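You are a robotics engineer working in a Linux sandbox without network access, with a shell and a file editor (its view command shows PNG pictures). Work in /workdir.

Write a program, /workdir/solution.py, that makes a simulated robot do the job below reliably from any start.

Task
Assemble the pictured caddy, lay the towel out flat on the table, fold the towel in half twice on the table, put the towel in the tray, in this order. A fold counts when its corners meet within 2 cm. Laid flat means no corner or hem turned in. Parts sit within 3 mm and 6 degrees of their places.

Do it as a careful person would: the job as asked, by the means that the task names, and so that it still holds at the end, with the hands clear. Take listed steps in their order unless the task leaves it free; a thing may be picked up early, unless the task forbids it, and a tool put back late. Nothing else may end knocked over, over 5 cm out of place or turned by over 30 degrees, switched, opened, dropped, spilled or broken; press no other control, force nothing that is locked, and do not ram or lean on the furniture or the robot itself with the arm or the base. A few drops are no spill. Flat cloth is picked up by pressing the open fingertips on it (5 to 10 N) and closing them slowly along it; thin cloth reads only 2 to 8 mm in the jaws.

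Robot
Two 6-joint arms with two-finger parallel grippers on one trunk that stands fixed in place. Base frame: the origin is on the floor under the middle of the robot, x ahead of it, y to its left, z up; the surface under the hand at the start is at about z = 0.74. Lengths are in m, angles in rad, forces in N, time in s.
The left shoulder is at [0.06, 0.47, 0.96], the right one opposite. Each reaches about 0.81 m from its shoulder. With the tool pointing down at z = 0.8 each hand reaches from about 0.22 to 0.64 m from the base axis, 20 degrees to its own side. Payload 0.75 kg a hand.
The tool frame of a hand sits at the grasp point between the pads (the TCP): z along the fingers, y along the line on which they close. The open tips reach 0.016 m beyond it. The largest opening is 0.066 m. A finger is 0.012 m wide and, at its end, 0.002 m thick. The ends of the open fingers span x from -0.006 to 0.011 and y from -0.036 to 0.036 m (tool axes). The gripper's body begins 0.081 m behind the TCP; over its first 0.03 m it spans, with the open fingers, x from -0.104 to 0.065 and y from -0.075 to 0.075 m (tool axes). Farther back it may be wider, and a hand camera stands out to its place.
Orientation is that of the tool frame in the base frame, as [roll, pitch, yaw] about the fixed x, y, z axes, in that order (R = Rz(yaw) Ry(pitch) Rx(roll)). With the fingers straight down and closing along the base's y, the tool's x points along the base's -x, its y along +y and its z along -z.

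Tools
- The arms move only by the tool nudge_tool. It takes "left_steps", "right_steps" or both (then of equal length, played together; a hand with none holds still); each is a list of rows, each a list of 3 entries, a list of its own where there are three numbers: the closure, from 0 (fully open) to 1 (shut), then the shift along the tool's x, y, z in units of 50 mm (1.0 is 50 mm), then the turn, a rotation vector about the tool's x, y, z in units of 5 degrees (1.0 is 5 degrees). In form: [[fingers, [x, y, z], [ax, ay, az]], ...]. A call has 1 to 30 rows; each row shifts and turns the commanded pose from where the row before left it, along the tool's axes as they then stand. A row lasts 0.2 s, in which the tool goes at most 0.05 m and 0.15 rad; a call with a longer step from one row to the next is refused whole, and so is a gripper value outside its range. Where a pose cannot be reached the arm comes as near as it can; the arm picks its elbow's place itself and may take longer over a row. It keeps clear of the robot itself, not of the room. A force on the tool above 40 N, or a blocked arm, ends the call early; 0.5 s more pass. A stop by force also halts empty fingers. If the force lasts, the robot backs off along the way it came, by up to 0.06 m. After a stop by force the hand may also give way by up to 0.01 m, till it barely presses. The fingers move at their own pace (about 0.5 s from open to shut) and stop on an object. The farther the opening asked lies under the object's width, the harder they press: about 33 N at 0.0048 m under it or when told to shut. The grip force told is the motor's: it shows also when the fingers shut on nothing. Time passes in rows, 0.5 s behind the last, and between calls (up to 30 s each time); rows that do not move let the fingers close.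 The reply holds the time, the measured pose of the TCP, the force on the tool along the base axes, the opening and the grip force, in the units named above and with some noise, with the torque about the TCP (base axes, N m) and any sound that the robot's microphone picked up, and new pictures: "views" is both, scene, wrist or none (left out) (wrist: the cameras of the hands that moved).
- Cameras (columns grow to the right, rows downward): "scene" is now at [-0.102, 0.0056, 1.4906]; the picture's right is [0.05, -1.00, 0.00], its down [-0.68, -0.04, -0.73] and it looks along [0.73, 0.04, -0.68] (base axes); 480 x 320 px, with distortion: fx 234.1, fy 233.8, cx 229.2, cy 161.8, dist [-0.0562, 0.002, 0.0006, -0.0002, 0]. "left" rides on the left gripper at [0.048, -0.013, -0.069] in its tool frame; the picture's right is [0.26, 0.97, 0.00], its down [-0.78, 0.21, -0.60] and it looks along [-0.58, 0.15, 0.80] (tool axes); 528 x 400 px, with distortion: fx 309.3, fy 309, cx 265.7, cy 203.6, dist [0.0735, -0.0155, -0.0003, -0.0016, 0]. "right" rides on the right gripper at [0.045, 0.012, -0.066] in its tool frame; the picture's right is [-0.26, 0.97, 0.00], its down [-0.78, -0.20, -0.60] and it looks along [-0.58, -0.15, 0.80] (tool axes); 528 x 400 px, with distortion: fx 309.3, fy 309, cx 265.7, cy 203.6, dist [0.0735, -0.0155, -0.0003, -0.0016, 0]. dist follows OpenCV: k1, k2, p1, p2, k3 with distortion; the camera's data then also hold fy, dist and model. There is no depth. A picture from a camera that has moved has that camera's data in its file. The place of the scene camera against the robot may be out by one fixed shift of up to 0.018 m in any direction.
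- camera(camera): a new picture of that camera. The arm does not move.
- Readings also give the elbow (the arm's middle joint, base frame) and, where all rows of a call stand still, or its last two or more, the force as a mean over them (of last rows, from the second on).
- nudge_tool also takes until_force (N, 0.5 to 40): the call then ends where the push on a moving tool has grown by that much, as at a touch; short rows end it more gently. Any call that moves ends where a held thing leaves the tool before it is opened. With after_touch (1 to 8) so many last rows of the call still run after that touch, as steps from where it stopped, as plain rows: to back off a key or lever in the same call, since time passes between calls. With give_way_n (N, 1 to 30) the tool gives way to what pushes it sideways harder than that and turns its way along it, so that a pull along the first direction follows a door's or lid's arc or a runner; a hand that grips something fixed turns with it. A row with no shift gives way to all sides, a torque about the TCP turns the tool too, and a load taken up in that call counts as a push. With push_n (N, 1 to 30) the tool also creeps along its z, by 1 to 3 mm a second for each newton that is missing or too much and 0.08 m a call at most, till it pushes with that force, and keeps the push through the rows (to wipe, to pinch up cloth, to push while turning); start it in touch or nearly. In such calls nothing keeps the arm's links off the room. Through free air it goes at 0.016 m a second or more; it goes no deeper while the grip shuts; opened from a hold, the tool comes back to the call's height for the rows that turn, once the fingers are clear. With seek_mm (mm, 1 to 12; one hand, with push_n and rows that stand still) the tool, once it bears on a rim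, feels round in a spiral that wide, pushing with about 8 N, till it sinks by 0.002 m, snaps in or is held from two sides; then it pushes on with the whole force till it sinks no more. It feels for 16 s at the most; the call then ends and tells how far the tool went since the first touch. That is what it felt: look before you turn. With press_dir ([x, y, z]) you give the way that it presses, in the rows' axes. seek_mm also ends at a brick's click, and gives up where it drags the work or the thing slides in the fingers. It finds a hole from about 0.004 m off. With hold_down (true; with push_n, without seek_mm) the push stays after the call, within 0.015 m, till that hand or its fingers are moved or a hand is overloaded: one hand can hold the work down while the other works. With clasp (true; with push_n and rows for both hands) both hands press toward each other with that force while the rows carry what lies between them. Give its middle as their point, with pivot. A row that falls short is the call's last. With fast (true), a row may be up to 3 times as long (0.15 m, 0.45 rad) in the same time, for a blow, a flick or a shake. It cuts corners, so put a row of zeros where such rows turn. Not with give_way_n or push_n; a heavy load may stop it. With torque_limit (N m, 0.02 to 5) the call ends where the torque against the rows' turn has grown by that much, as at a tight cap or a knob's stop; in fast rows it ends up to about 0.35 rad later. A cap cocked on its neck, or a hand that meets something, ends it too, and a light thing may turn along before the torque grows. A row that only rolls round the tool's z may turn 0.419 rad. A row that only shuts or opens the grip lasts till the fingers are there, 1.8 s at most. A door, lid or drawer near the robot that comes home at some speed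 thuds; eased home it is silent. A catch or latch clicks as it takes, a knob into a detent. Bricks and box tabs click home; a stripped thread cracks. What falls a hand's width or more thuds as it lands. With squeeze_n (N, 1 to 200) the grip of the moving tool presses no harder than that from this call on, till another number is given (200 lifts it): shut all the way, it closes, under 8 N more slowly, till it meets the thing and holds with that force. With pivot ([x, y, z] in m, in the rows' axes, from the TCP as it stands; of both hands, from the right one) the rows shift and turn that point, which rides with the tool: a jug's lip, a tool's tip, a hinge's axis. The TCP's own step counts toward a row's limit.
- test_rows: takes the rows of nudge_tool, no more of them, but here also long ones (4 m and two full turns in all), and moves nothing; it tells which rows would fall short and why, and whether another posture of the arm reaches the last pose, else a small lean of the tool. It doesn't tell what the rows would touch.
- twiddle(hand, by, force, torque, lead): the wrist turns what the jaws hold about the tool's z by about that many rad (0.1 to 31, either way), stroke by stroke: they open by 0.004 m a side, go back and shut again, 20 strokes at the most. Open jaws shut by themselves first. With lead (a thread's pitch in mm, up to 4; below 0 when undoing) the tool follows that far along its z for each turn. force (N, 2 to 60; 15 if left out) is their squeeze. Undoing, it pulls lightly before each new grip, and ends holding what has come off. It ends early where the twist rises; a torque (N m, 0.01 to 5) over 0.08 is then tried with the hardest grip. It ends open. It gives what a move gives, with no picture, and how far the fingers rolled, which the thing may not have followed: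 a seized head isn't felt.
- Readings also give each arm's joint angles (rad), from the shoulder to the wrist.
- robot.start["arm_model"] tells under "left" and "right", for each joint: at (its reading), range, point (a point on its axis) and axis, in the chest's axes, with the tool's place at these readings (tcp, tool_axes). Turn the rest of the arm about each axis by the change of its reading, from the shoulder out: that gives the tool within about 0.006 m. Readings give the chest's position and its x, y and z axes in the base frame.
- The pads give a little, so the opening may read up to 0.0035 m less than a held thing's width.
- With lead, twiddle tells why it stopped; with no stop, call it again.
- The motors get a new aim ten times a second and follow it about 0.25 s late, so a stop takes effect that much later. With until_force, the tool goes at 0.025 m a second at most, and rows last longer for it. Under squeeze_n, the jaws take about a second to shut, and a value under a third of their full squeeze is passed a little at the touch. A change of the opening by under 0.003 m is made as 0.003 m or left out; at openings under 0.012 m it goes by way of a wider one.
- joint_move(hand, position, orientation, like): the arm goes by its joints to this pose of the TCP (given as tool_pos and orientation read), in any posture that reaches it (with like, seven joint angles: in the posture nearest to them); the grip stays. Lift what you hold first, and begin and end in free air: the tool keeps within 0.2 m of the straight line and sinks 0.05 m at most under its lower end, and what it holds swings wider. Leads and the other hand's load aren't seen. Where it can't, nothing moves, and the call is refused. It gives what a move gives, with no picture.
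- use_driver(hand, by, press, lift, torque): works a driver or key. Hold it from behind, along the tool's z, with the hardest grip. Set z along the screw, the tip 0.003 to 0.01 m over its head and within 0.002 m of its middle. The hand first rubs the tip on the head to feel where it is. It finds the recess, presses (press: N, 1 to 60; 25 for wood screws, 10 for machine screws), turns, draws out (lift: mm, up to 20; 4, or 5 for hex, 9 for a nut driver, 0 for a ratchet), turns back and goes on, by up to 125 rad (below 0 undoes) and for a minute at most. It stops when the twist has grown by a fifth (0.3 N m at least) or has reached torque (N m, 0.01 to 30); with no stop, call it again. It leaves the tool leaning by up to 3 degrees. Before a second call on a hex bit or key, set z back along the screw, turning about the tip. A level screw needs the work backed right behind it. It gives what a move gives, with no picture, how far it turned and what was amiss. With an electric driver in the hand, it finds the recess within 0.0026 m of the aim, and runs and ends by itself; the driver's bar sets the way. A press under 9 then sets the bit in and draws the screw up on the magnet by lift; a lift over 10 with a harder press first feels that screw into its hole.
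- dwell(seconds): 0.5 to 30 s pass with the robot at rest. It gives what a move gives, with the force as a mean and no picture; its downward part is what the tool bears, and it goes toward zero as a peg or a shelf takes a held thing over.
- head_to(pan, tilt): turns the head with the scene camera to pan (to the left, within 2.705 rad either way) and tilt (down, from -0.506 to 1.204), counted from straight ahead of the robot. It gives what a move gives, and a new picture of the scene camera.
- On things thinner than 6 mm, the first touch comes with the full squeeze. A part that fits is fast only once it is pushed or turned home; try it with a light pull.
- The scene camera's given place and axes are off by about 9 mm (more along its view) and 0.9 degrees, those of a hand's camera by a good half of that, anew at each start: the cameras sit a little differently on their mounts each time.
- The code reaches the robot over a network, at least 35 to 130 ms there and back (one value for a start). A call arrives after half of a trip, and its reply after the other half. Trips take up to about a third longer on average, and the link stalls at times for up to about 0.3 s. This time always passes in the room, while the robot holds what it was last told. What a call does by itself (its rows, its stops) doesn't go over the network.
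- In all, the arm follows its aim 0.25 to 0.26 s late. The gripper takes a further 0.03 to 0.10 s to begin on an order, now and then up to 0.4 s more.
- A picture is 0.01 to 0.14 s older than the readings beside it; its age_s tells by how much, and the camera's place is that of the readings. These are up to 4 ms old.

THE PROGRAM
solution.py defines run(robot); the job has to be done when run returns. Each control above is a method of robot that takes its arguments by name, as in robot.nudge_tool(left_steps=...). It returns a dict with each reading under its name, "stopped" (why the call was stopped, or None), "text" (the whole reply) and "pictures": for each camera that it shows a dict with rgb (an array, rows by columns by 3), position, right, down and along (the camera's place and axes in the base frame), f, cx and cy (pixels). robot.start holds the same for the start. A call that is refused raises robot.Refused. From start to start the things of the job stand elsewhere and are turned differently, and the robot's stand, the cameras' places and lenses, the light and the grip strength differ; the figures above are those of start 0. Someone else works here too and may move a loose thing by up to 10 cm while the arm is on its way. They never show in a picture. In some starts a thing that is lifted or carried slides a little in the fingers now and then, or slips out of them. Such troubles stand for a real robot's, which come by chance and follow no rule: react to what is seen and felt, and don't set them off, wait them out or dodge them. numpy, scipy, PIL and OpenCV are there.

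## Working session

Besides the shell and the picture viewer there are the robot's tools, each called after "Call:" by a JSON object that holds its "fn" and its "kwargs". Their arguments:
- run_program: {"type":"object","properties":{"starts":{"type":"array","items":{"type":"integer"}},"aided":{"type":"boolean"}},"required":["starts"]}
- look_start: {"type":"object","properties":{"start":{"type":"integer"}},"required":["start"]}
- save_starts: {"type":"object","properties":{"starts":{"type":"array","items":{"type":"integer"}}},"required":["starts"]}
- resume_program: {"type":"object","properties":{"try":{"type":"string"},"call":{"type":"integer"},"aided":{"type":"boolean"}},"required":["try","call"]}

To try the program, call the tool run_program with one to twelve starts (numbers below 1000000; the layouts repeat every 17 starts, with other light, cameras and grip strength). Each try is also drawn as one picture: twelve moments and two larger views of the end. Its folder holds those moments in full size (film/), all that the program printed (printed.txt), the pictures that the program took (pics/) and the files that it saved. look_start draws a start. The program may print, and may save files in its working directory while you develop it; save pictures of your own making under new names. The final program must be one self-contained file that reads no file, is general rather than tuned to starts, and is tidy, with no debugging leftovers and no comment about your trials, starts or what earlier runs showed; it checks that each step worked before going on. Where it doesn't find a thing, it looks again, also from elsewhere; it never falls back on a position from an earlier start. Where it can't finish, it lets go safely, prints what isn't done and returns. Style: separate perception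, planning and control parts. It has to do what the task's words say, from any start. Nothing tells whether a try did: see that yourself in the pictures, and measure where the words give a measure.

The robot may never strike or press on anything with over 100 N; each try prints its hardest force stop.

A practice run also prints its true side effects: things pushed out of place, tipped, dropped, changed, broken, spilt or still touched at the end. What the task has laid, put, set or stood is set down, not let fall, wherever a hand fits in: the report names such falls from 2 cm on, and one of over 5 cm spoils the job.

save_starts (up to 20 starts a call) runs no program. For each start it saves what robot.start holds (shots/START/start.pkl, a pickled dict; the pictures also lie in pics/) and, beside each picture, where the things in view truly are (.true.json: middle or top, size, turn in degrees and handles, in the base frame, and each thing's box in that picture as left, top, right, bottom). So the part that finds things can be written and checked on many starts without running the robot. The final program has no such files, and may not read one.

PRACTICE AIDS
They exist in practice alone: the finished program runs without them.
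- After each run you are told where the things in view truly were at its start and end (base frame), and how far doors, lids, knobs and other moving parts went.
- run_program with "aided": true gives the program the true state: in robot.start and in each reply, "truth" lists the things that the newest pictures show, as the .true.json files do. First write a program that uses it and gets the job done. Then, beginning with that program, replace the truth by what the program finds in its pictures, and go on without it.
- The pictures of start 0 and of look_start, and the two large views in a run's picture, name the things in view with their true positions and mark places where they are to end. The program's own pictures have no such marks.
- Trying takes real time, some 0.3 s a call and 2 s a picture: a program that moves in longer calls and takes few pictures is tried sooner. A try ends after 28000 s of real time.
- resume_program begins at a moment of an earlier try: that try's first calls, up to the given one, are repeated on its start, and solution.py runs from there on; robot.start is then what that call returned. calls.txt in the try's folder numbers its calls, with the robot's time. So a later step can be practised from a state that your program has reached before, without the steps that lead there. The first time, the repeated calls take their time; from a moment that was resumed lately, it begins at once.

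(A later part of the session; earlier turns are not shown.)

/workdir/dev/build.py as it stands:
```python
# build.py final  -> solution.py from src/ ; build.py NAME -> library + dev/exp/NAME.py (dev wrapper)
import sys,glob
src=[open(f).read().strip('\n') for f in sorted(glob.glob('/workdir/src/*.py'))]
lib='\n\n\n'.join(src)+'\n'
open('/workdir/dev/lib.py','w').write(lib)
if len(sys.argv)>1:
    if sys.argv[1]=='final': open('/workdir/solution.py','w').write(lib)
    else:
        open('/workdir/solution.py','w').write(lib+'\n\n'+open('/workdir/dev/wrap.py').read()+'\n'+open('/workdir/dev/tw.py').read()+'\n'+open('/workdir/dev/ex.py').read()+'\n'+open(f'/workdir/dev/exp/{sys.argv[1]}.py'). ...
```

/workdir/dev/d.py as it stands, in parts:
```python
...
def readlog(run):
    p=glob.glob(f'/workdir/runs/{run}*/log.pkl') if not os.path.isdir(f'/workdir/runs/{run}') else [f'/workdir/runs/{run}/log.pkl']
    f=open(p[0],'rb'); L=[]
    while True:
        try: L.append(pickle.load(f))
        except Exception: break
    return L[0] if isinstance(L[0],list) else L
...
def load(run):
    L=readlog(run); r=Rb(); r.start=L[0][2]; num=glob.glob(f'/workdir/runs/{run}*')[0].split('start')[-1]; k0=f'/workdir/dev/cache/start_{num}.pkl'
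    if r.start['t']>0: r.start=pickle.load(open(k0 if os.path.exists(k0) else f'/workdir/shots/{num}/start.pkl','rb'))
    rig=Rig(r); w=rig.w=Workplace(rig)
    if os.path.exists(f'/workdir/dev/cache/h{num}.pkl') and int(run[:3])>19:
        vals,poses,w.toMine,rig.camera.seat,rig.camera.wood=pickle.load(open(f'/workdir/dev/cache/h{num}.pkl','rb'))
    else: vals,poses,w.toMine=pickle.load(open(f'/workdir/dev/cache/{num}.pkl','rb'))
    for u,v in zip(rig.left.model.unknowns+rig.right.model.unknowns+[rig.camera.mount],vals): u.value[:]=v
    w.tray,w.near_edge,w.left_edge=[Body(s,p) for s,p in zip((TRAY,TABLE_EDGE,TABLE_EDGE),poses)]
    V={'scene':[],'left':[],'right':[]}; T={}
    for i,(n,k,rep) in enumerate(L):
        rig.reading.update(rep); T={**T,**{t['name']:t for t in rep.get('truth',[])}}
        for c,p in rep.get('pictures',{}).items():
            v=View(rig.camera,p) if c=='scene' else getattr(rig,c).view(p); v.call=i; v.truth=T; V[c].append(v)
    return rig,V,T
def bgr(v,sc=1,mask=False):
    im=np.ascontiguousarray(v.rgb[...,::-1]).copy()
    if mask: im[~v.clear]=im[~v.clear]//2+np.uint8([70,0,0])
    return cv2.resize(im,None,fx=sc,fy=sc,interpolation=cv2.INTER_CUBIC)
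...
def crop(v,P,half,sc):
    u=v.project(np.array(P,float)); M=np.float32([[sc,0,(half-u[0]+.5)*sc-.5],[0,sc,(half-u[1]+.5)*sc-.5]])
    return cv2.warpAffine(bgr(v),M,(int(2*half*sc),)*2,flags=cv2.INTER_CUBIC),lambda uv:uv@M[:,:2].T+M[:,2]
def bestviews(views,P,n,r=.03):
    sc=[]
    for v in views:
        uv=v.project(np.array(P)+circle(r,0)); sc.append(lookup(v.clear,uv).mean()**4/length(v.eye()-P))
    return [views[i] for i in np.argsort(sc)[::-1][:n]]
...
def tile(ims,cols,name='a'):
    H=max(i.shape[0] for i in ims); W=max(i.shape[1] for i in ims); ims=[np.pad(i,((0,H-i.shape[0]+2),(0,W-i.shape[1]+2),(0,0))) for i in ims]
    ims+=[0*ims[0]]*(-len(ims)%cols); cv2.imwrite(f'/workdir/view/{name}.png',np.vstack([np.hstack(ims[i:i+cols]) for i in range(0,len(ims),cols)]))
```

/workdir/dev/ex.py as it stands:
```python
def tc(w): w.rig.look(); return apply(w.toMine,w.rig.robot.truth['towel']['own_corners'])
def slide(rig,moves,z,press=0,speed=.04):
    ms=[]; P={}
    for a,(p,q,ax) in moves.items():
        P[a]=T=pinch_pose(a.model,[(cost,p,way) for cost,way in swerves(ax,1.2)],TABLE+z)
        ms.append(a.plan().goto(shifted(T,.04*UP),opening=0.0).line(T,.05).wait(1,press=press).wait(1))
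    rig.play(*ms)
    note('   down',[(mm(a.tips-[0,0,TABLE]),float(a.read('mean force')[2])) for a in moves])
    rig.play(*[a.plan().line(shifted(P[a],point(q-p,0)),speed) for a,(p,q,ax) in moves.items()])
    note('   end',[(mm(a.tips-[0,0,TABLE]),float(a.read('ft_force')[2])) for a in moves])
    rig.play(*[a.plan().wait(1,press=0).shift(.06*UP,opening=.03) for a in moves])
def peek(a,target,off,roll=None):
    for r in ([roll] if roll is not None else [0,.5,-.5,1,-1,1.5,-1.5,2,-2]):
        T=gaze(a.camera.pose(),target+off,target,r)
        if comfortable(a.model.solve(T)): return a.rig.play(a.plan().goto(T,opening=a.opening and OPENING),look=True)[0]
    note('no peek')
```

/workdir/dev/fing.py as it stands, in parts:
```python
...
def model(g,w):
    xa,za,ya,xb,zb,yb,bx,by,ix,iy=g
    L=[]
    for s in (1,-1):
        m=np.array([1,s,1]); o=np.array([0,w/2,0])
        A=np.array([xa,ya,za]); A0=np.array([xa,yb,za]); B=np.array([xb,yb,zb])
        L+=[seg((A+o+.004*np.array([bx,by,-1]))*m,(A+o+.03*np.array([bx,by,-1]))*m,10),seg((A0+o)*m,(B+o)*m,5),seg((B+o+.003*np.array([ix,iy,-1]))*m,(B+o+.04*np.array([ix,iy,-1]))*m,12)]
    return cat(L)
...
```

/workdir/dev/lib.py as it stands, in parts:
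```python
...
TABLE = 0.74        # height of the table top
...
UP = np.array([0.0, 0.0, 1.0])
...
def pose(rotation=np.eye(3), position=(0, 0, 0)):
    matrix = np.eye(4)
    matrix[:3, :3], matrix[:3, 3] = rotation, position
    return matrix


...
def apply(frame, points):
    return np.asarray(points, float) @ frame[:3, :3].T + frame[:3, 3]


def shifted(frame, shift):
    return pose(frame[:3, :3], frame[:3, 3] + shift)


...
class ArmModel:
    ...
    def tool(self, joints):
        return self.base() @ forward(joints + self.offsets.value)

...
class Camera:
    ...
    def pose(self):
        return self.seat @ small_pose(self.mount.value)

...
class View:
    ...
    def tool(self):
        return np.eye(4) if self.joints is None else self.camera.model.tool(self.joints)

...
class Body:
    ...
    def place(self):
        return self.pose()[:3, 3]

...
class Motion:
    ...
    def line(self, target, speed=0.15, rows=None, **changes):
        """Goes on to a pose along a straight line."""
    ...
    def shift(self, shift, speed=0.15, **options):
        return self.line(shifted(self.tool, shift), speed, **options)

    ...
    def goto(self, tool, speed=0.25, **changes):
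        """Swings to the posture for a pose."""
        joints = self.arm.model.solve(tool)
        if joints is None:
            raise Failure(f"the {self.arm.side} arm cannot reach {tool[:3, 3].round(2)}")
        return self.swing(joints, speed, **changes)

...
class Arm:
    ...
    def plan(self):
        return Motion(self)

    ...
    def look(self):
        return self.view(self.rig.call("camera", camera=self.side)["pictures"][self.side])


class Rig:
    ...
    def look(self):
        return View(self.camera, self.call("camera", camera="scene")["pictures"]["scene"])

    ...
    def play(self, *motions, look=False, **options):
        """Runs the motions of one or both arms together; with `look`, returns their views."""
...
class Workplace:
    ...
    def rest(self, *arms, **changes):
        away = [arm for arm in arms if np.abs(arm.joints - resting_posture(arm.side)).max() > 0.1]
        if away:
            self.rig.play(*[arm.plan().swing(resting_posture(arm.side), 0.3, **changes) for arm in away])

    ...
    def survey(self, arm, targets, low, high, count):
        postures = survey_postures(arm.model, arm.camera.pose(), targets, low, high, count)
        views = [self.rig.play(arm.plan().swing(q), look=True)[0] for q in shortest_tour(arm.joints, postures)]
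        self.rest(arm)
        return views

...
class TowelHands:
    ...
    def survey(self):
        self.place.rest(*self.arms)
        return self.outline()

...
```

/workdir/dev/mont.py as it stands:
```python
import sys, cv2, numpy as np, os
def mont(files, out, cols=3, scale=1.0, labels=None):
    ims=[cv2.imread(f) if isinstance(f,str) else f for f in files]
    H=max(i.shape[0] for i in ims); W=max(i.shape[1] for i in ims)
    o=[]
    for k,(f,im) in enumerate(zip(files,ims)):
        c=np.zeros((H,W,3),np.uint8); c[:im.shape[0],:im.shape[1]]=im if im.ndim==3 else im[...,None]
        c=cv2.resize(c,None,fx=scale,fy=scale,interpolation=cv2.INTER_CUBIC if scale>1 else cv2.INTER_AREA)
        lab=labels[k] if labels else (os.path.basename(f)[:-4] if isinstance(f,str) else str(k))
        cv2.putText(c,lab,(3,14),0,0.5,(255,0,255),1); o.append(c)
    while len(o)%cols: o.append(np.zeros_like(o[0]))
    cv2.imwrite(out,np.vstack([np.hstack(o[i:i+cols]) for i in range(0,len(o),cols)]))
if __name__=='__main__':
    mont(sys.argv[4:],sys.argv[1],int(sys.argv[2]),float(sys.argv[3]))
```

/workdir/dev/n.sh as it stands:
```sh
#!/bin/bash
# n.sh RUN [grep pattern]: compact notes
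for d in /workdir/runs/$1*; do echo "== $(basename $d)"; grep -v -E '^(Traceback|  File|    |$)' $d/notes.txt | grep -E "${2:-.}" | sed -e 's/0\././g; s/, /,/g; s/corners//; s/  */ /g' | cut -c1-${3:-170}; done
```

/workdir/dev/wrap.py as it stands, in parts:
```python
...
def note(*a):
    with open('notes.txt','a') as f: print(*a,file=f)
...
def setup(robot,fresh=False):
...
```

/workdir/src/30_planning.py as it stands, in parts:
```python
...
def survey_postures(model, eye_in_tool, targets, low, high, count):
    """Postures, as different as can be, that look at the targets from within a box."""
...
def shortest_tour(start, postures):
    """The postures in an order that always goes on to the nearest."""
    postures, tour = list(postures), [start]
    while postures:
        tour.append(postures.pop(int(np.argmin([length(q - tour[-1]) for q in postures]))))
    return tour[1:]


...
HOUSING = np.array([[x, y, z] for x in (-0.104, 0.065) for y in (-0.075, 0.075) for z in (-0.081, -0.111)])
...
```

View /workdir/view/a.png

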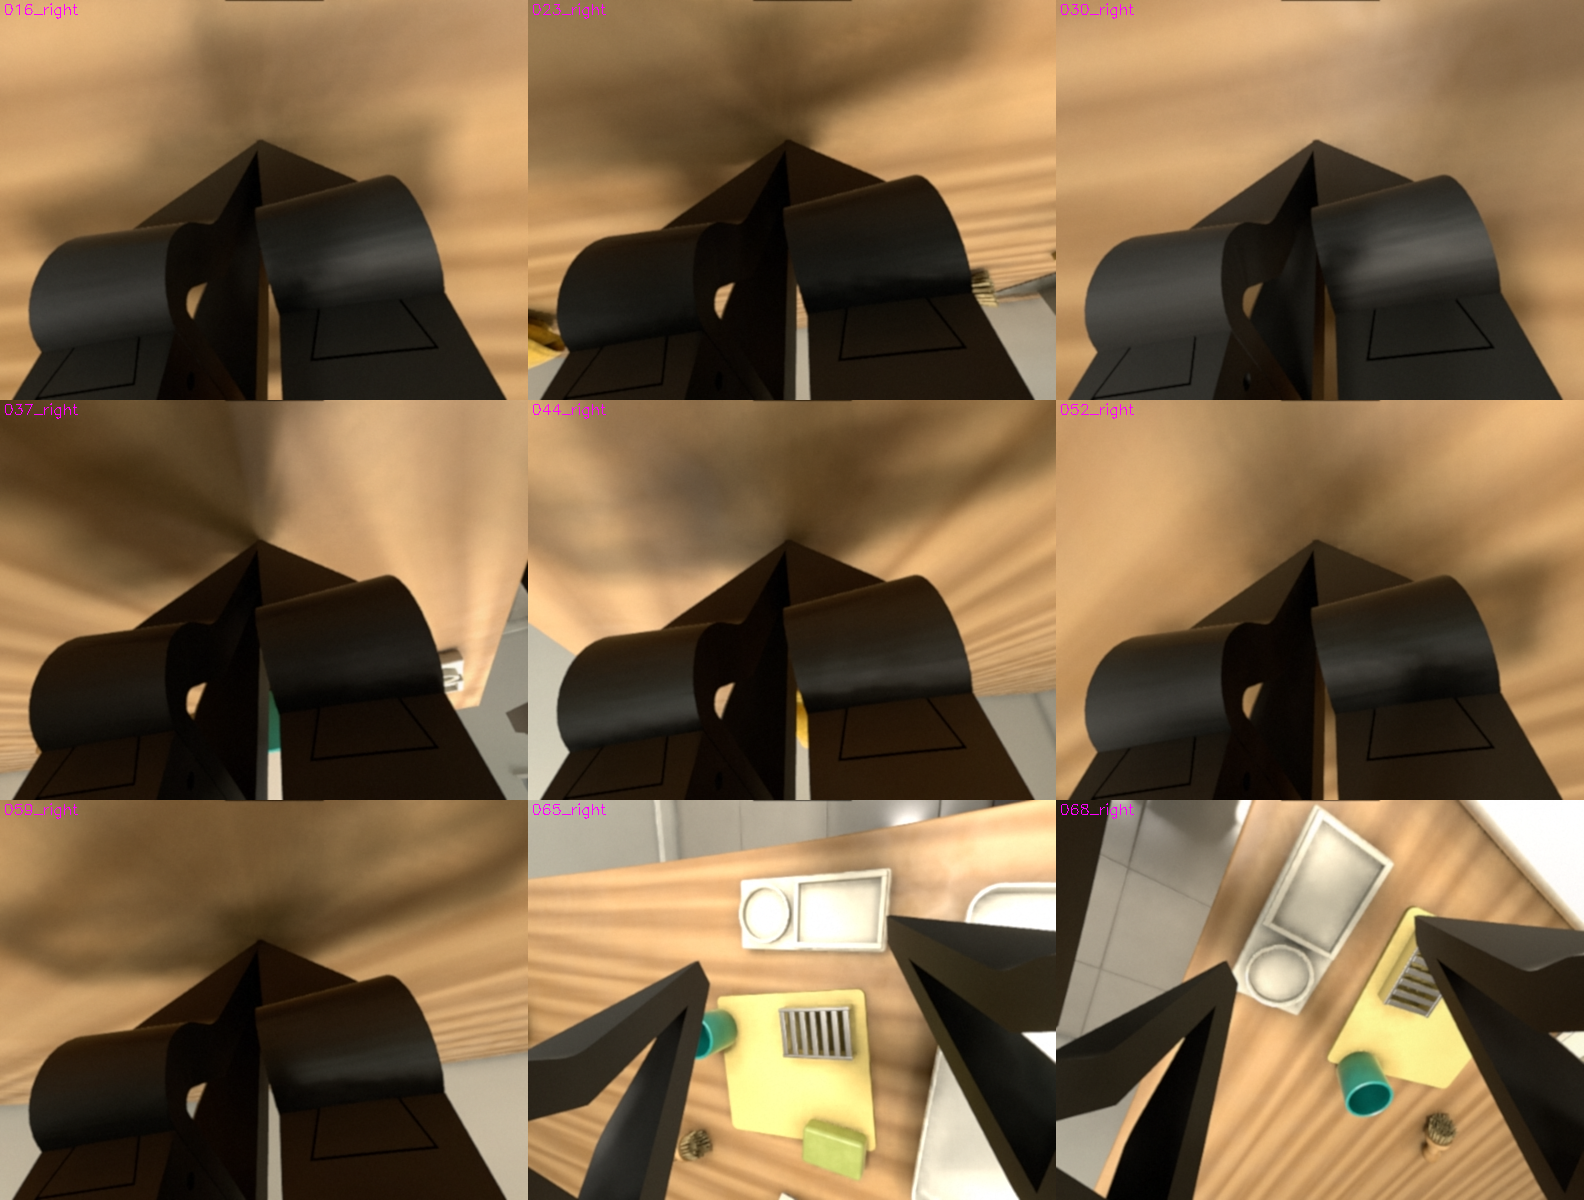

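```bash
cd /workdir/dev; cat > exp/c1.py <<'E'
@guarded
def run(robot):
    rig,w=setup(robot,True); R=rig.right
    y0=w.tray.place[1]-.29
    note('cal end',robot.n)
    w.survey(R,[np.array([.4,y0,TABLE]),np.array([.6,y0+.05,TABLE]),np.array([.58,y0-.1,TABLE])],(.3,y0-.15,1.0),(.55,y0+.15,1.1),6)
    rig.look()
    note('survey end',robot.n)
    for name,n in (('pot brush',4),('soap grid',2),('olive soap',2),('brush cup',2),('sink caddy',2)):
        t=robot.truth.get(name)
        if not t: note('no',name); continue
        c=apply(w.toMine,t['centre'])
        try:
            P=survey_postures(R.model,R.camera.pose(),[c],(c[0]-.12,c[1]-.1,.925),(min(c[0]+.08,.6),c[1]+.1,.94),n)
            for q in shortest_tour(R.joints,P):
                T=R.model.tool(q)
                if min(apply(T,HOUSING)[:,2].min(),T[2,3]-.02)<.845: T=shifted(T,(.845-min(apply(T,HOUSING)[:,2].min(),T[2,3]-.02))*UP)
                rig.play(R.plan().shift(.03*UP).goto(shifted(T,.03*UP)).line(T),look=True)
        except Failure as f: note(name,f)
        note(name,robot.n)
    rig.play(R.plan().shift(.05*UP)); w.rest(R); rig.look()
E
python build.py c1; cat tw.py
```

```text
def truec(): return apply(W.toMine,W.rig.robot.truth['towel']['own_corners']) if 'towel' in W.rig.robot.truth else np.zeros((4,3))
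def _pinched(r,rig,poses,op):
    rig.look(); c=truec()
    for a,T in poses.items():
        d=c-a.tips; k=np.linalg.norm(d,axis=1).argmin()
        note('  pinch #',rig.robot.n,a.side[0],'at',mm(fingertips(T)[:2]),'axis',round(np.degrees(bearing(T[:3,1]))),'lean',round(np.degrees(np.arccos(min(1,-T[2,2])))),'w',a.width,'corner',k,mm(d[k]),[mm(x) for j,x in enumerate(d) if j!=k and length(x)<.06],'moved',mm(inverse(T)[:3,:3]@(a.tips-fingertips(T)))[:2])
after(globals(),'pinch',_pinched)
after(Sheet,'__init__',lambda r,s,o:o.area>.035 and note('  sheet',mm(s.sides),'yaw',round(np.degrees(s.yaw)),'flaw',mm(s.flaw),'blunt',mm([t.bluntness for t in s.tips]),'ang',[round(np.degrees(t.angle)) for t in s.tips],'area',round(o.area/TOWEL_LENGTH/TOWEL_WIDTH,2)))
after(globals(),'uppermost_peak',lambda r,*a:note('  left peak on top #',W.rig.robot.n,r))
after(TowelHands,'survey',lambda r,s:corners(W,'survey',False))
after(Spreading,'trail',lambda r,s:(corners(W,'trail',False),note('  tail',mm(s.lane.local(r[0].place)),'dist',mm(length(r[0].place-s.left.tips[:2])),'angle',round(np.degrees(r[0].angle)))))
after(Spreading,'lay_diagonal',lambda r,s,m:(corners(W,'diagonal',False),note('  peak',mm(r[0].place),round(np.degrees(r[0].angle)))))
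after(Spreading,'free_corner',lambda r,s,o:note('  free',mm(r[0].place),round(np.degrees(r[0].angle)),round(r[0].roughness*1000,1)))
def report(f): note('RETRY #',W.rig.robot.n,f,'<-',' '.join(x.name for x in traceback.extract_tb(f.__traceback__) if x.name!='new'))

after(Spreading,'take_long_hem',lambda r,s:note('  span',mm(r)))
```

Call:
{"fn": "run_program", "kwargs": {"starts": [0,2,3,4,6,7,9,11,12,13,14,16], "aided": true}}

```text
start 0: the program ran to its end; ended at 151 s after 45 calls; force stops 0; side effects: none; picture: runs/033_start0/film.png
truly, at the start (base frame, m): sink caddy middle [0.32, -0.445, 0.751], turned -92.0 degrees; soap grid middle [0.445, -0.431, 0.758], turned -84.0 degrees; brush cup middle [0.457, -0.567, 0.773], turned 96.0 degrees; olive soap middle [0.575, -0.41, 0.76], turned -93.0 degrees; pot brush middle [0.642, -0.639, 0.756], turned 52.0 degrees; towel middle [0.507, 0.237, 0.761], its own corners [[0.552, 0.225, 0.741], [0.433, 0.115, 0.752], [0.53, 0.194, 0.797], [0.53, 0.418, 0.741]], 25% lying open; table top [0.645, -0.41, 0.74], turned 90.0 degrees; towel tray top [0.474, -0.194, 0.744], turned -96.0 degrees; tray middle [0.474, -0.194, 0.754], turned -96.0 degrees; yellow soap board middle [0.496, -0.469, 0.744], turned -84.0 degrees
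truly, at the end (base frame, m): sink caddy middle [0.32, -0.445, 0.751], turned -92.0 degrees; soap grid middle [0.445, -0.431, 0.758], turned -84.0 degrees; brush cup middle [0.457, -0.567, 0.773], turned 96.0 degrees; olive soap middle [0.575, -0.41, 0.76], turned -93.0 degrees; pot brush middle [0.642, -0.639, 0.756], turned 52.0 degrees; towel middle [0.507, 0.237, 0.761], its own corners [[0.552, 0.225, 0.741], [0.433, 0.115, 0.752], [0.53, 0.194, 0.797], [0.53, 0.418, 0.741]], 25% lying open; table top [0.645, -0.41, 0.74], turned 90.0 degrees; towel tray top [0.474, -0.194, 0.744], turned -96.0 degrees; yellow soap board middle [0.496, -0.469, 0.744], turned -84.0 degrees; tray middle [0.474, -0.194, 0.754], turned -96.0 degrees

start 2: the program ran to its end; ended at 182 s after 51 calls; force stops 0; side effects: none; picture: runs/033_start2/film.png
truly, at the start (base frame, m): sink caddy middle [0.326, -0.555, 0.751], turned 109.0 degrees; soap grid middle [0.405, -0.396, 0.754], turned 16.0 degrees; brush cup middle [0.578, -0.541, 0.773], turned -121.0 degrees; olive soap middle [0.581, -0.392, 0.76], turned -74.0 degrees; pot brush middle [0.642, -0.472, 0.776], turned -90.0 degrees; towel middle [0.513, 0.254, 0.763], its own corners [[0.561, 0.186, 0.749], [0.472, 0.136, 0.742], [0.566, 0.244, 0.769], [0.57, 0.442, 0.741]], 24% lying open; table top [0.645, -0.41, 0.74], turned 90.0 degrees; towel tray top [0.425, -0.187, 0.744], turned -89.0 degrees; tray middle [0.425, -0.187, 0.754], turned -89.0 degrees; yellow soap board middle [0.505, -0.465, 0.744], turned -90.0 degrees
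truly, at the end (base frame, m): sink caddy middle [0.326, -0.555, 0.751], turned 109.0 degrees; soap grid middle [0.405, -0.396, 0.754], turned 16.0 degrees; brush cup middle [0.578, -0.541, 0.773], turned -121.0 degrees; olive soap middle [0.581, -0.392, 0.76], turned -74.0 degrees; pot brush middle [0.642, -0.472, 0.776], turned -90.0 degrees; towel middle [0.513, 0.254, 0.763], its own corners [[0.561, 0.186, 0.749], [0.472, 0.136, 0.742], [0.566, 0.244, 0.769], [0.57, 0.442, 0.741]], 24% lying open; table top [0.645, -0.41, 0.74], turned 90.0 degrees; towel tray top [0.425, -0.187, 0.744], turned -89.0 degrees

start 3: the program ran to its end; ended at 153 s after 44 calls; force stops 0; side effects: none; picture: runs/033_start3/film.png
truly, at the start (base frame, m): sink caddy middle [0.319, -0.424, 0.751], turned -62.0 degrees; soap grid middle [0.44, -0.306, 0.758], turned 89.0 degrees; brush cup middle [0.454, -0.474, 0.77], turned -71.0 degrees; olive soap middle [0.566, -0.333, 0.76], turned -179.0 degrees; pot brush middle [0.552, -0.405, 0.79], turned 113.0 degrees; towel middle [0.513, 0.357, 0.765], its own corners [[0.578, 0.318, 0.742], [0.455, 0.25, 0.769], [0.497, 0.309, 0.809], [0.583, 0.545, 0.741]], 24% lying open; table top [0.645, -0.31, 0.74], turned 90.0 degrees; towel tray top [0.469, -0.088, 0.744], turned -106.0 degrees; tray middle [0.469, -0.088, 0.754], turned -106.0 degrees; yellow soap board middle [0.505, -0.365, 0.744], turned -90.0 degrees
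truly, at the end (base frame, m): sink caddy middle [0.319, -0.424, 0.751], turned -62.0 degrees; soap grid middle [0.44, -0.306, 0.758], turned 89.0 degrees; brush cup middle [0.454, -0.474, 0.77], turned -71.0 degrees; olive soap middle [0.566, -0.333, 0.76], turned -179.0 degrees; pot brush middle [0.552, -0.405, 0.79], turned 113.0 degrees; towel middle [0.513, 0.357, 0.765], its own corners [[0.578, 0.318, 0.742], [0.455, 0.25, 0.769], [0.497, 0.309, 0.809], [0.583, 0.545, 0.741]], 24% lying open; table top [0.645, -0.31, 0.74], turned 90.0 degrees; towel tray top [0.469, -0.088, 0.744], turned -106.0 degrees

start 4: the program ran to its end; ended at 157 s after 44 calls; force stops 0; side effects: none; picture: runs/033_start4/film.png
truly, at the start (base frame, m): sink caddy middle [0.333, -0.363, 0.751], turned 102.0 degrees; soap grid middle [0.458, -0.322, 0.758], turned -90.0 degrees; brush cup middle [0.45, -0.456, 0.773], turned -23.0 degrees; olive soap middle [0.586, -0.308, 0.76], turned -123.0 degrees; pot brush middle [0.528, -0.546, 0.756], turned -11.0 degrees; towel middle [0.501, 0.383, 0.759], its own corners [[0.552, 0.311, 0.741], [0.409, 0.309, 0.741], [0.432, 0.451, 0.741], [0.635, 0.516, 0.741]], 30% lying open; table top [0.645, -0.31, 0.74], turned 90.0 degrees; towel tray top [0.431, -0.082, 0.744], turned -83.0 degrees; tray middle [0.431, -0.082, 0.754], turned -83.0 degrees
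truly, at the end (base frame, m): sink caddy middle [0.333, -0.363, 0.751], turned 102.0 degrees; soap grid middle [0.458, -0.322, 0.758], turned -90.0 degrees; brush cup middle [0.45, -0.456, 0.773], turned -23.0 degrees; olive soap middle [0.586, -0.308, 0.76], turned -123.0 degrees; pot brush middle [0.528, -0.546, 0.756], turned -11.0 degrees; towel middle [0.501, 0.383, 0.759], its own corners [[0.552, 0.311, 0.741], [0.409, 0.309, 0.741], [0.432, 0.451, 0.741], [0.635, 0.516, 0.741]], 30% lying open; table top [0.645, -0.31, 0.74], turned 90.0 degrees; towel tray top [0.431, -0.082, 0.744], turned -83.0 degrees

start 6: the program ran to its end; ended at 157 s after 48 calls; force stops 0; side effects: none; picture: runs/033_start6/film.png
truly, at the start (base frame, m): sink caddy middle [0.317, -0.466, 0.751], turned -81.0 degrees; soap grid middle [0.451, -0.403, 0.758], turned 10.0 degrees; brush cup middle [0.429, -0.564, 0.773], turned -163.0 degrees; olive soap middle [0.596, -0.431, 0.76], turned -149.0 degrees; pot brush middle [0.595, -0.518, 0.79], turned -54.0 degrees; towel middle [0.482, 0.268, 0.76], its own corners [[0.519, 0.209, 0.76], [0.406, 0.174, 0.741], [0.479, 0.34, 0.772], [0.621, 0.394, 0.741]], 26% lying open; table top [0.645, -0.41, 0.74], turned 90.0 degrees; towel tray top [0.472, -0.21, 0.744], turned -91.0 degrees; tray middle [0.472, -0.21, 0.754], turned -91.0 degrees; yellow soap board middle [0.513, -0.478, 0.744], turned -92.0 degrees
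truly, at the end (base frame, m): sink caddy middle [0.317, -0.466, 0.751], turned -81.0 degrees; soap grid middle [0.451, -0.403, 0.758], turned 10.0 degrees; brush cup middle [0.429, -0.564, 0.773], turned -163.0 degrees; olive soap middle [0.596, -0.431, 0.76], turned -149.0 degrees; pot brush middle [0.595, -0.518, 0.79], turned -54.0 degrees; towel middle [0.482, 0.268, 0.76], its own corners [[0.519, 0.209, 0.76], [0.406, 0.174, 0.741], [0.479, 0.34, 0.772], [0.621, 0.394, 0.741]], 26% lying open; table top [0.645, -0.41, 0.74], turned 90.0 degrees; towel tray top [0.472, -0.21, 0.744], turned -91.0 degrees; yellow soap board middle [0.513, -0.478, 0.744], turned -92.0 degrees; tray middle [0.472, -0.21, 0.754], turned -91.0 degrees

start 7: the program ran to its end; ended at 164 s after 48 calls; force stops 0; side effects: none; picture: runs/033_start7/film.png
truly, at the start (base frame, m): sink caddy middle [0.379, -0.559, 0.751], turned -87.0 degrees; soap grid middle [0.501, -0.402, 0.758], turned -77.0 degrees; brush cup middle [0.481, -0.574, 0.77], turned -91.0 degrees; olive soap middle [0.652, -0.455, 0.759], turned -107.0 degrees; pot brush middle [0.503, -0.492, 0.79], turned -51.0 degrees; towel middle [0.525, 0.265, 0.759], its own corners [[0.573, 0.225, 0.742], [0.458, 0.17, 0.741], [0.546, 0.24, 0.786], [0.646, 0.442, 0.741]], 28% lying open; table top [0.695, -0.41, 0.74], turned 90.0 degrees; towel tray top [0.518, -0.202, 0.744], turned -93.0 degrees; yellow soap board middle [0.555, -0.465, 0.744], turned -90.0 degrees; tray middle [0.518, -0.202, 0.754], turned -93.0 degrees
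truly, at the end (base frame, m): sink caddy middle [0.379, -0.559, 0.751], turned -87.0 degrees; soap grid middle [0.501, -0.402, 0.758], turned -77.0 degrees; brush cup middle [0.481, -0.574, 0.77], turned -91.0 degrees; olive soap middle [0.652, -0.455, 0.759], turned -107.0 degrees; pot brush middle [0.503, -0.492, 0.79], turned -51.0 degrees; towel middle [0.525, 0.265, 0.759], its own corners [[0.573, 0.225, 0.742], [0.458, 0.17, 0.741], [0.546, 0.24, 0.786], [0.646, 0.442, 0.741]], 28% lying open; table top [0.695, -0.41, 0.74], turned 90.0 degrees; towel tray top [0.518, -0.202, 0.744], turned -93.0 degrees

start 9: the program ran to its end; ended at 187 s after 53 calls; force stops 0; side effects: none; picture: runs/033_start9/film.png
truly, at the start (base frame, m): sink caddy middle [0.329, -0.448, 0.751], turned -96.0 degrees; soap grid middle [0.435, -0.399, 0.758], turned -9.0 degrees; brush cup middle [0.477, -0.501, 0.773], turned -177.0 degrees; olive soap middle [0.591, -0.353, 0.76], turned 151.0 degrees; pot brush middle [0.684, -0.427, 0.756], turned 66.0 degrees; towel middle [0.465, 0.296, 0.76], its own corners [[0.483, 0.225, 0.741], [0.348, 0.272, 0.744], [0.39, 0.323, 0.762], [0.62, 0.426, 0.741]], 27% lying open; table top [0.645, -0.36, 0.74], turned 90.0 degrees; towel tray top [0.454, -0.139, 0.744], turned -78.0 degrees; tray middle [0.454, -0.139, 0.754], turned -78.0 degrees; yellow soap board middle [0.504, -0.422, 0.744], turned -95.0 degrees
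truly, at the end (base frame, m): sink caddy middle [0.329, -0.448, 0.751], turned -96.0 degrees; soap grid middle [0.435, -0.399, 0.758], turned -9.0 degrees; brush cup middle [0.477, -0.501, 0.773], turned -177.0 degrees; olive soap middle [0.591, -0.353, 0.76], turned 151.0 degrees; pot brush middle [0.684, -0.427, 0.756], turned 66.0 degrees; towel middle [0.465, 0.296, 0.76], its own corners [[0.483, 0.225, 0.741], [0.348, 0.272, 0.744], [0.39, 0.323, 0.762], [0.62, 0.426, 0.741]], 27% lying open; table top [0.645, -0.36, 0.74], turned 90.0 degrees; towel tray top [0.454, -0.139, 0.744], turned -78.0 degrees

start 11: the program ran to its end; ended at 176 s after 51 calls; force stops 0; side effects: none; picture: runs/033_start11/film.png
truly, at the start (base frame, m): sink caddy middle [0.33, -0.482, 0.751], turned -113.0 degrees; soap grid middle [0.493, -0.434, 0.758], turned 21.0 degrees; brush cup middle [0.445, -0.548, 0.773], turned 9.0 degrees; olive soap middle [0.601, -0.382, 0.759], turned -8.0 degrees; pot brush middle [0.686, -0.56, 0.756], turned -93.0 degrees; towel middle [0.452, 0.231, 0.76], its own corners [[0.522, 0.176, 0.754], [0.42, 0.11, 0.744], [0.375, 0.26, 0.76], [0.525, 0.378, 0.741]], 25% lying open; table top [0.645, -0.41, 0.74], turned 90.0 degrees; towel tray top [0.458, -0.19, 0.744], turned -88.0 degrees; tray middle [0.458, -0.19, 0.754], turned -88.0 degrees; yellow soap board middle [0.505, -0.465, 0.744], turned -90.0 degrees
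truly, at the end (base frame, m): sink caddy middle [0.33, -0.482, 0.751], turned -113.0 degrees; soap grid middle [0.493, -0.434, 0.758], turned 21.0 degrees; brush cup middle [0.445, -0.548, 0.773], turned 9.0 degrees; olive soap middle [0.601, -0.382, 0.759], turned -8.0 degrees; pot brush middle [0.686, -0.56, 0.756], turned -93.0 degrees; towel middle [0.452, 0.231, 0.76], its own corners [[0.522, 0.176, 0.754], [0.42, 0.11, 0.744], [0.375, 0.26, 0.76], [0.525, 0.378, 0.741]], 25% lying open; table top [0.645, -0.41, 0.74], turned 90.0 degrees; towel tray top [0.458, -0.19, 0.744], turned -88.0 degrees

start 12: the program ran to its end; ended at 189 s after 54 calls; force stops 0; side effects: none; picture: runs/033_start12/film.png
truly, at the start (base frame, m): sink caddy middle [0.31, -0.445, 0.751], turned 106.0 degrees; soap grid middle [0.542, -0.313, 0.758], turned -140.0 degrees; brush cup middle [0.491, -0.441, 0.773], turned -171.0 degrees; olive soap middle [0.423, -0.414, 0.76], turned -89.0 degrees; pot brush middle [0.691, -0.468, 0.757], turned 112.0 degrees; towel middle [0.478, 0.36, 0.762], its own corners [[0.542, 0.324, 0.748], [0.427, 0.221, 0.757], [0.478, 0.32, 0.797], [0.532, 0.548, 0.741]], 26% lying open; table top [0.645, -0.31, 0.74], turned 90.0 degrees; towel tray top [0.44, -0.119, 0.744], turned -91.0 degrees; tray middle [0.44, -0.119, 0.754], turned -91.0 degrees; yellow soap board middle [0.51, -0.368, 0.744], turned -89.0 degrees
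truly, at the end (base frame, m): sink caddy middle [0.31, -0.445, 0.751], turned 106.0 degrees; soap grid middle [0.542, -0.313, 0.758], turned -140.0 degrees; brush cup middle [0.491, -0.441, 0.773], turned -171.0 degrees; olive soap middle [0.423, -0.414, 0.76], turned -89.0 degrees; pot brush middle [0.691, -0.468, 0.757], turned 112.0 degrees; towel middle [0.478, 0.36, 0.762], its own corners [[0.542, 0.324, 0.748], [0.427, 0.221, 0.757], [0.478, 0.32, 0.797], [0.532, 0.548, 0.741]], 26% lying open; table top [0.645, -0.31, 0.74], turned 90.0 degrees; towel tray top [0.44, -0.119, 0.744], turned -91.0 degrees

start 13: the program ran to its end; ended at 155 s after 46 calls; force stops 0; side effects: none; picture: runs/033_start13/film.png
truly, at the start (base frame, m): sink caddy middle [0.332, -0.456, 0.751], turned -70.0 degrees; soap grid middle [0.473, -0.431, 0.758], turned 79.0 degrees; brush cup middle [0.527, -0.546, 0.773], turned -25.0 degrees; olive soap middle [0.582, -0.452, 0.76], turned 143.0 degrees; pot brush middle [0.685, -0.537, 0.756], turned 92.0 degrees; towel middle [0.449, 0.305, 0.763], its own corners [[0.489, 0.223, 0.758], [0.385, 0.201, 0.744], [0.417, 0.342, 0.776], [0.572, 0.448, 0.741]], 25% lying open; table top [0.645, -0.41, 0.74], turned 90.0 degrees; towel tray top [0.465, -0.216, 0.744], turned -93.0 degrees; tray middle [0.465, -0.216, 0.754], turned -93.0 degrees; yellow soap board middle [0.505, -0.465, 0.744], turned -90.0 degrees; caddy leaflet middle [0.771, -0.287, 0.873], turned -81.0 degrees
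truly, at the end (base frame, m): sink caddy middle [0.332, -0.456, 0.751], turned -70.0 degrees; soap grid middle [0.473, -0.431, 0.758], turned 79.0 degrees; brush cup middle [0.527, -0.546, 0.773], turned -25.0 degrees; olive soap middle [0.582, -0.452, 0.76], turned 143.0 degrees; pot brush middle [0.685, -0.537, 0.756], turned 92.0 degrees; towel middle [0.449, 0.305, 0.763], its own corners [[0.489, 0.223, 0.758], [0.385, 0.201, 0.744], [0.417, 0.342, 0.776], [0.572, 0.448, 0.741]], 25% lying open; table top [0.645, -0.41, 0.74], turned 90.0 degrees; towel tray top [0.465, -0.216, 0.744], turned -93.0 degrees

start 14: the program ran to its end; ended at 173 s after 51 calls; force stops 0; side effects: none; picture: runs/033_start14/film.png
truly, at the start (base frame, m): sink caddy middle [0.358, -0.392, 0.751], turned -94.0 degrees; soap grid middle [0.501, -0.366, 0.758], turned 76.0 degrees; brush cup middle [0.479, -0.52, 0.771], turned 132.0 degrees; olive soap middle [0.632, -0.34, 0.76], turned 146.0 degrees; pot brush middle [0.572, -0.473, 0.79], turned 18.0 degrees; towel middle [0.53, 0.299, 0.764], its own corners [[0.599, 0.265, 0.748], [0.493, 0.185, 0.741], [0.514, 0.313, 0.818], [0.562, 0.482, 0.741]], 23% lying open; table top [0.695, -0.36, 0.74], turned 90.0 degrees; towel tray top [0.566, -0.157, 0.744], turned -90.0 degrees; tray middle [0.566, -0.157, 0.754], turned -90.0 degrees; yellow soap board middle [0.555, -0.415, 0.744], turned -90.0 degrees
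truly, at the end (base frame, m): sink caddy middle [0.358, -0.392, 0.751], turned -94.0 degrees; soap grid middle [0.501, -0.366, 0.758], turned 76.0 degrees; brush cup middle [0.479, -0.52, 0.771], turned 132.0 degrees; olive soap middle [0.632, -0.34, 0.76], turned 146.0 degrees; pot brush middle [0.572, -0.473, 0.79], turned 18.0 degrees; towel middle [0.53, 0.299, 0.764], its own corners [[0.599, 0.265, 0.748], [0.493, 0.185, 0.741], [0.514, 0.313, 0.818], [0.562, 0.482, 0.741]], 23% lying open; table top [0.695, -0.36, 0.74], turned 90.0 degrees; towel tray top [0.566, -0.157, 0.744], turned -90.0 degrees

start 16: the program ran to its end; ended at 169 s after 49 calls; force stops 0; side effects: none; picture: runs/033_start16/film.png
truly, at the start (base frame, m): sink caddy middle [0.383, -0.537, 0.751], turned -97.0 degrees; soap grid middle [0.535, -0.481, 0.758], turned 36.0 degrees; brush cup middle [0.552, -0.614, 0.773], turned 35.0 degrees; olive soap middle [0.654, -0.515, 0.759], turned -35.0 degrees; pot brush middle [0.64, -0.608, 0.79], turned -25.0 degrees; towel middle [0.478, 0.214, 0.762], its own corners [[0.519, 0.147, 0.741], [0.429, 0.088, 0.747], [0.497, 0.245, 0.784], [0.517, 0.39, 0.741]], 24% lying open; table top [0.695, -0.46, 0.74], turned 90.0 degrees; towel tray top [0.498, -0.268, 0.744], turned -97.0 degrees; tray middle [0.498, -0.268, 0.754], turned -97.0 degrees; yellow soap board middle [0.56, -0.532, 0.744], turned -84.0 degrees
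truly, at the end (base frame, m): sink caddy middle [0.383, -0.537, 0.751], turned -97.0 degrees; soap grid middle [0.535, -0.481, 0.758], turned 36.0 degrees; brush cup middle [0.552, -0.614, 0.773], turned 35.0 degrees; olive soap middle [0.654, -0.515, 0.759], turned -35.0 degrees; pot brush middle [0.64, -0.608, 0.79], turned -25.0 degrees; towel middle [0.478, 0.214, 0.762], its own corners [[0.519, 0.147, 0.741], [0.429, 0.088, 0.747], [0.497, 0.245, 0.784], [0.517, 0.39, 0.741]], 24% lying open; table top [0.695, -0.46, 0.74], turned 90.0 degrees; towel tray top [0.498, -0.268, 0.744], turned -97.0 degrees
```

```bash
cd /workdir/dev; ./n.sh 033 'cal|no |posture|wall|rror' | paste -sd' ' | sed 's/==/\n/g' | cut -c1-200; cat > t22.py <<'E'
from d import *
ims=[]
for s in sys.argv[2:]:
    rig,V,T=load(f'033_start{s}'); w=rig.w
    c=apply(w.toMine,T[sys.argv[1]]['centre'])
    for v in bestviews(V['right'],c,4,.04):
        ims.append(crop(v,c,90,2)[0])
tile(ims,4)
E
sed -i "s|p=glob.glob(f'/workdir/runs/{run}\*/log.pkl') if not|p=glob.glob(f'/workdir/runs/{run}*/log.pkl') if not|; s|num=glob.glob(f'/workdir/runs/{run}\*')\[0\].split('start')\[-1\]|num=(run if 'start' in run else glob.glob(f'/workdir/runs/{run}*')[0]).split('start')[-1]|" d.py; python t22.py 'pot brush' 3 4 2 9
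```

```text
 033_start0 cal [.89,.94,.63] cal end 27 wall 260 cpu 8 
 033_start11 cal [.91,.96,.9] cal end 27 wall 269 cpu 7 
 033_start12 cal [.9,.98,.92] cal end 27 wall 302 cpu 8 
 033_start13 cal [.91,.92,.92] cal end 27 wall 233 cpu 8 
 033_start14 cal [.91,.96,.9] cal end 27 wall 291 cpu 8 
 033_start16 cal [.89,.95,.91] cal end 28 wall 276 cpu 8 
 033_start2 cal [.96,.93,.87] cal end 29 wall 283 cpu 8 
 033_start3 cal [.9,.98,.91] cal end 27 wall 249 cpu 7 
 033_start4 cal [.98,.96,.91] cal end 28 wall 262 cpu 7 
 033_start6 cal [.93,.99,.9] cal end 27 wall 270 cpu 8 
 033_start7 cal [.97,.95,.86] cal end 27 wall 252 cpu 7 
 033_start9 cal [.94,.98,.88] cal end 28 wall 297 cpu 8
```

View /workdir/view/a.png

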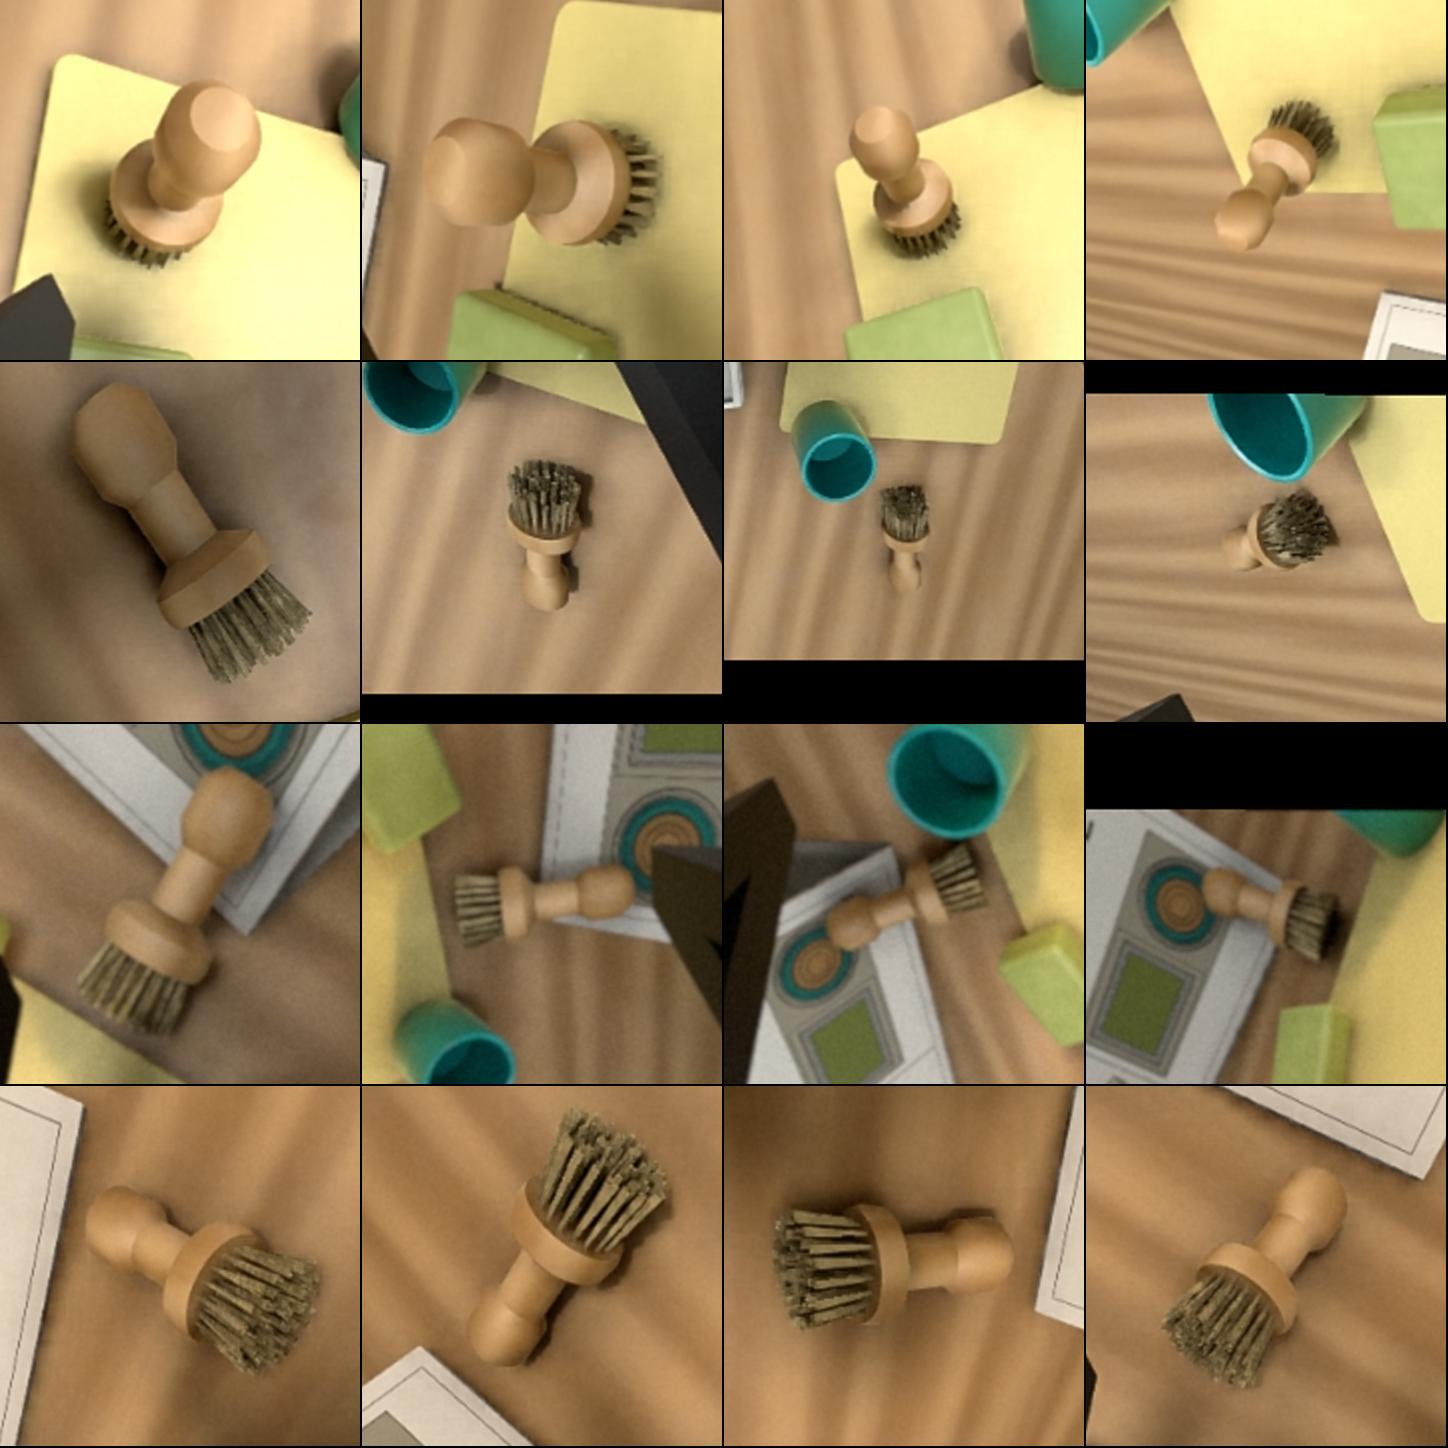

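```bash
cd /workdir/dev; cat > t23.py <<'E'
from d import *
ims=[]
for s in (2,9,13,16):
    rig,V,T=load(f'033_start{s}'); w=rig.w
    print(s,T.get('caddy leaflet'), T['pot brush'])
    ims.append(bgr(V['scene'][2])[:,:]); 
    ims+= [bgr(v) for v in V['right'][11:16:2]]
tile([cv2.resize(i,None,fx=.85,fy=.85,interpolation=cv2.INTER_AREA) for i in ims],4)
print([v.call for v in V['right']],[v.call for v in V['scene']])
E
python t23.py
```

```text
2 {'name': 'caddy leaflet', 'centre': [0.794, -0.308, 0.873], 'size': [0.42, 0.193, 0.265], 'yaw': -102.0, 'tilt': 0, 'foot_top_z': [0.74, 1.005]} {'name': 'pot brush', 'centre': [0.642, -0.472, 0.776], 'size': [0.038, 0.038, 0.084], 'yaw': -90.0, 'tilt': 63, 'foot_top_z': [0.738, 0.813]}
9 {'name': 'caddy leaflet', 'centre': [0.814, -0.234, 0.873], 'size': [0.42, 0.193, 0.265], 'yaw': -80.0, 'tilt': 0, 'foot_top_z': [0.74, 1.005]} {'name': 'pot brush', 'centre': [0.684, -0.427, 0.756], 'size': [0.038, 0.038, 0.084], 'yaw': 66.0, 'tilt': 96, 'foot_top_z': [0.729, 0.784]}
13 {'name': 'caddy leaflet', 'centre': [0.771, -0.287, 0.873], 'size': [0.42, 0.193, 0.265], 'yaw': -81.0, 'tilt': 0, 'foot_top_z': [0.74, 1.005]} {'name': 'pot brush', 'centre': [0.685, -0.537, 0.756], 'size': [0.038, 0.038, 0.084], 'yaw': 92.0, 'tilt': 96, 'foot_top_z': [0.729, 0.784]}
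16 {'name': 'caddy leaflet', 'centre': [0.84, -0.344, 0.873], 'size': [0.42, 0.193, 0.265], 'yaw': -81.0, 'tilt': 0, 'foot_top_z': [0.74, 1.005]} {'name': 'pot brush', 'centre': [0.64, -0.608, 0.79], 'size': [0.038, 0.038, 0.084], 'yaw': -25.0, 'tilt': 0, 'foot_top_z': [0.748, 0.832]}
[0, 3, 18, 19, 20, 21, 22, 24, 25, 26, 27, 29, 30, 31, 32, 33, 35, 38, 40, 41, 43, 44, 46] [0, 1, 7, 37, 49]
```

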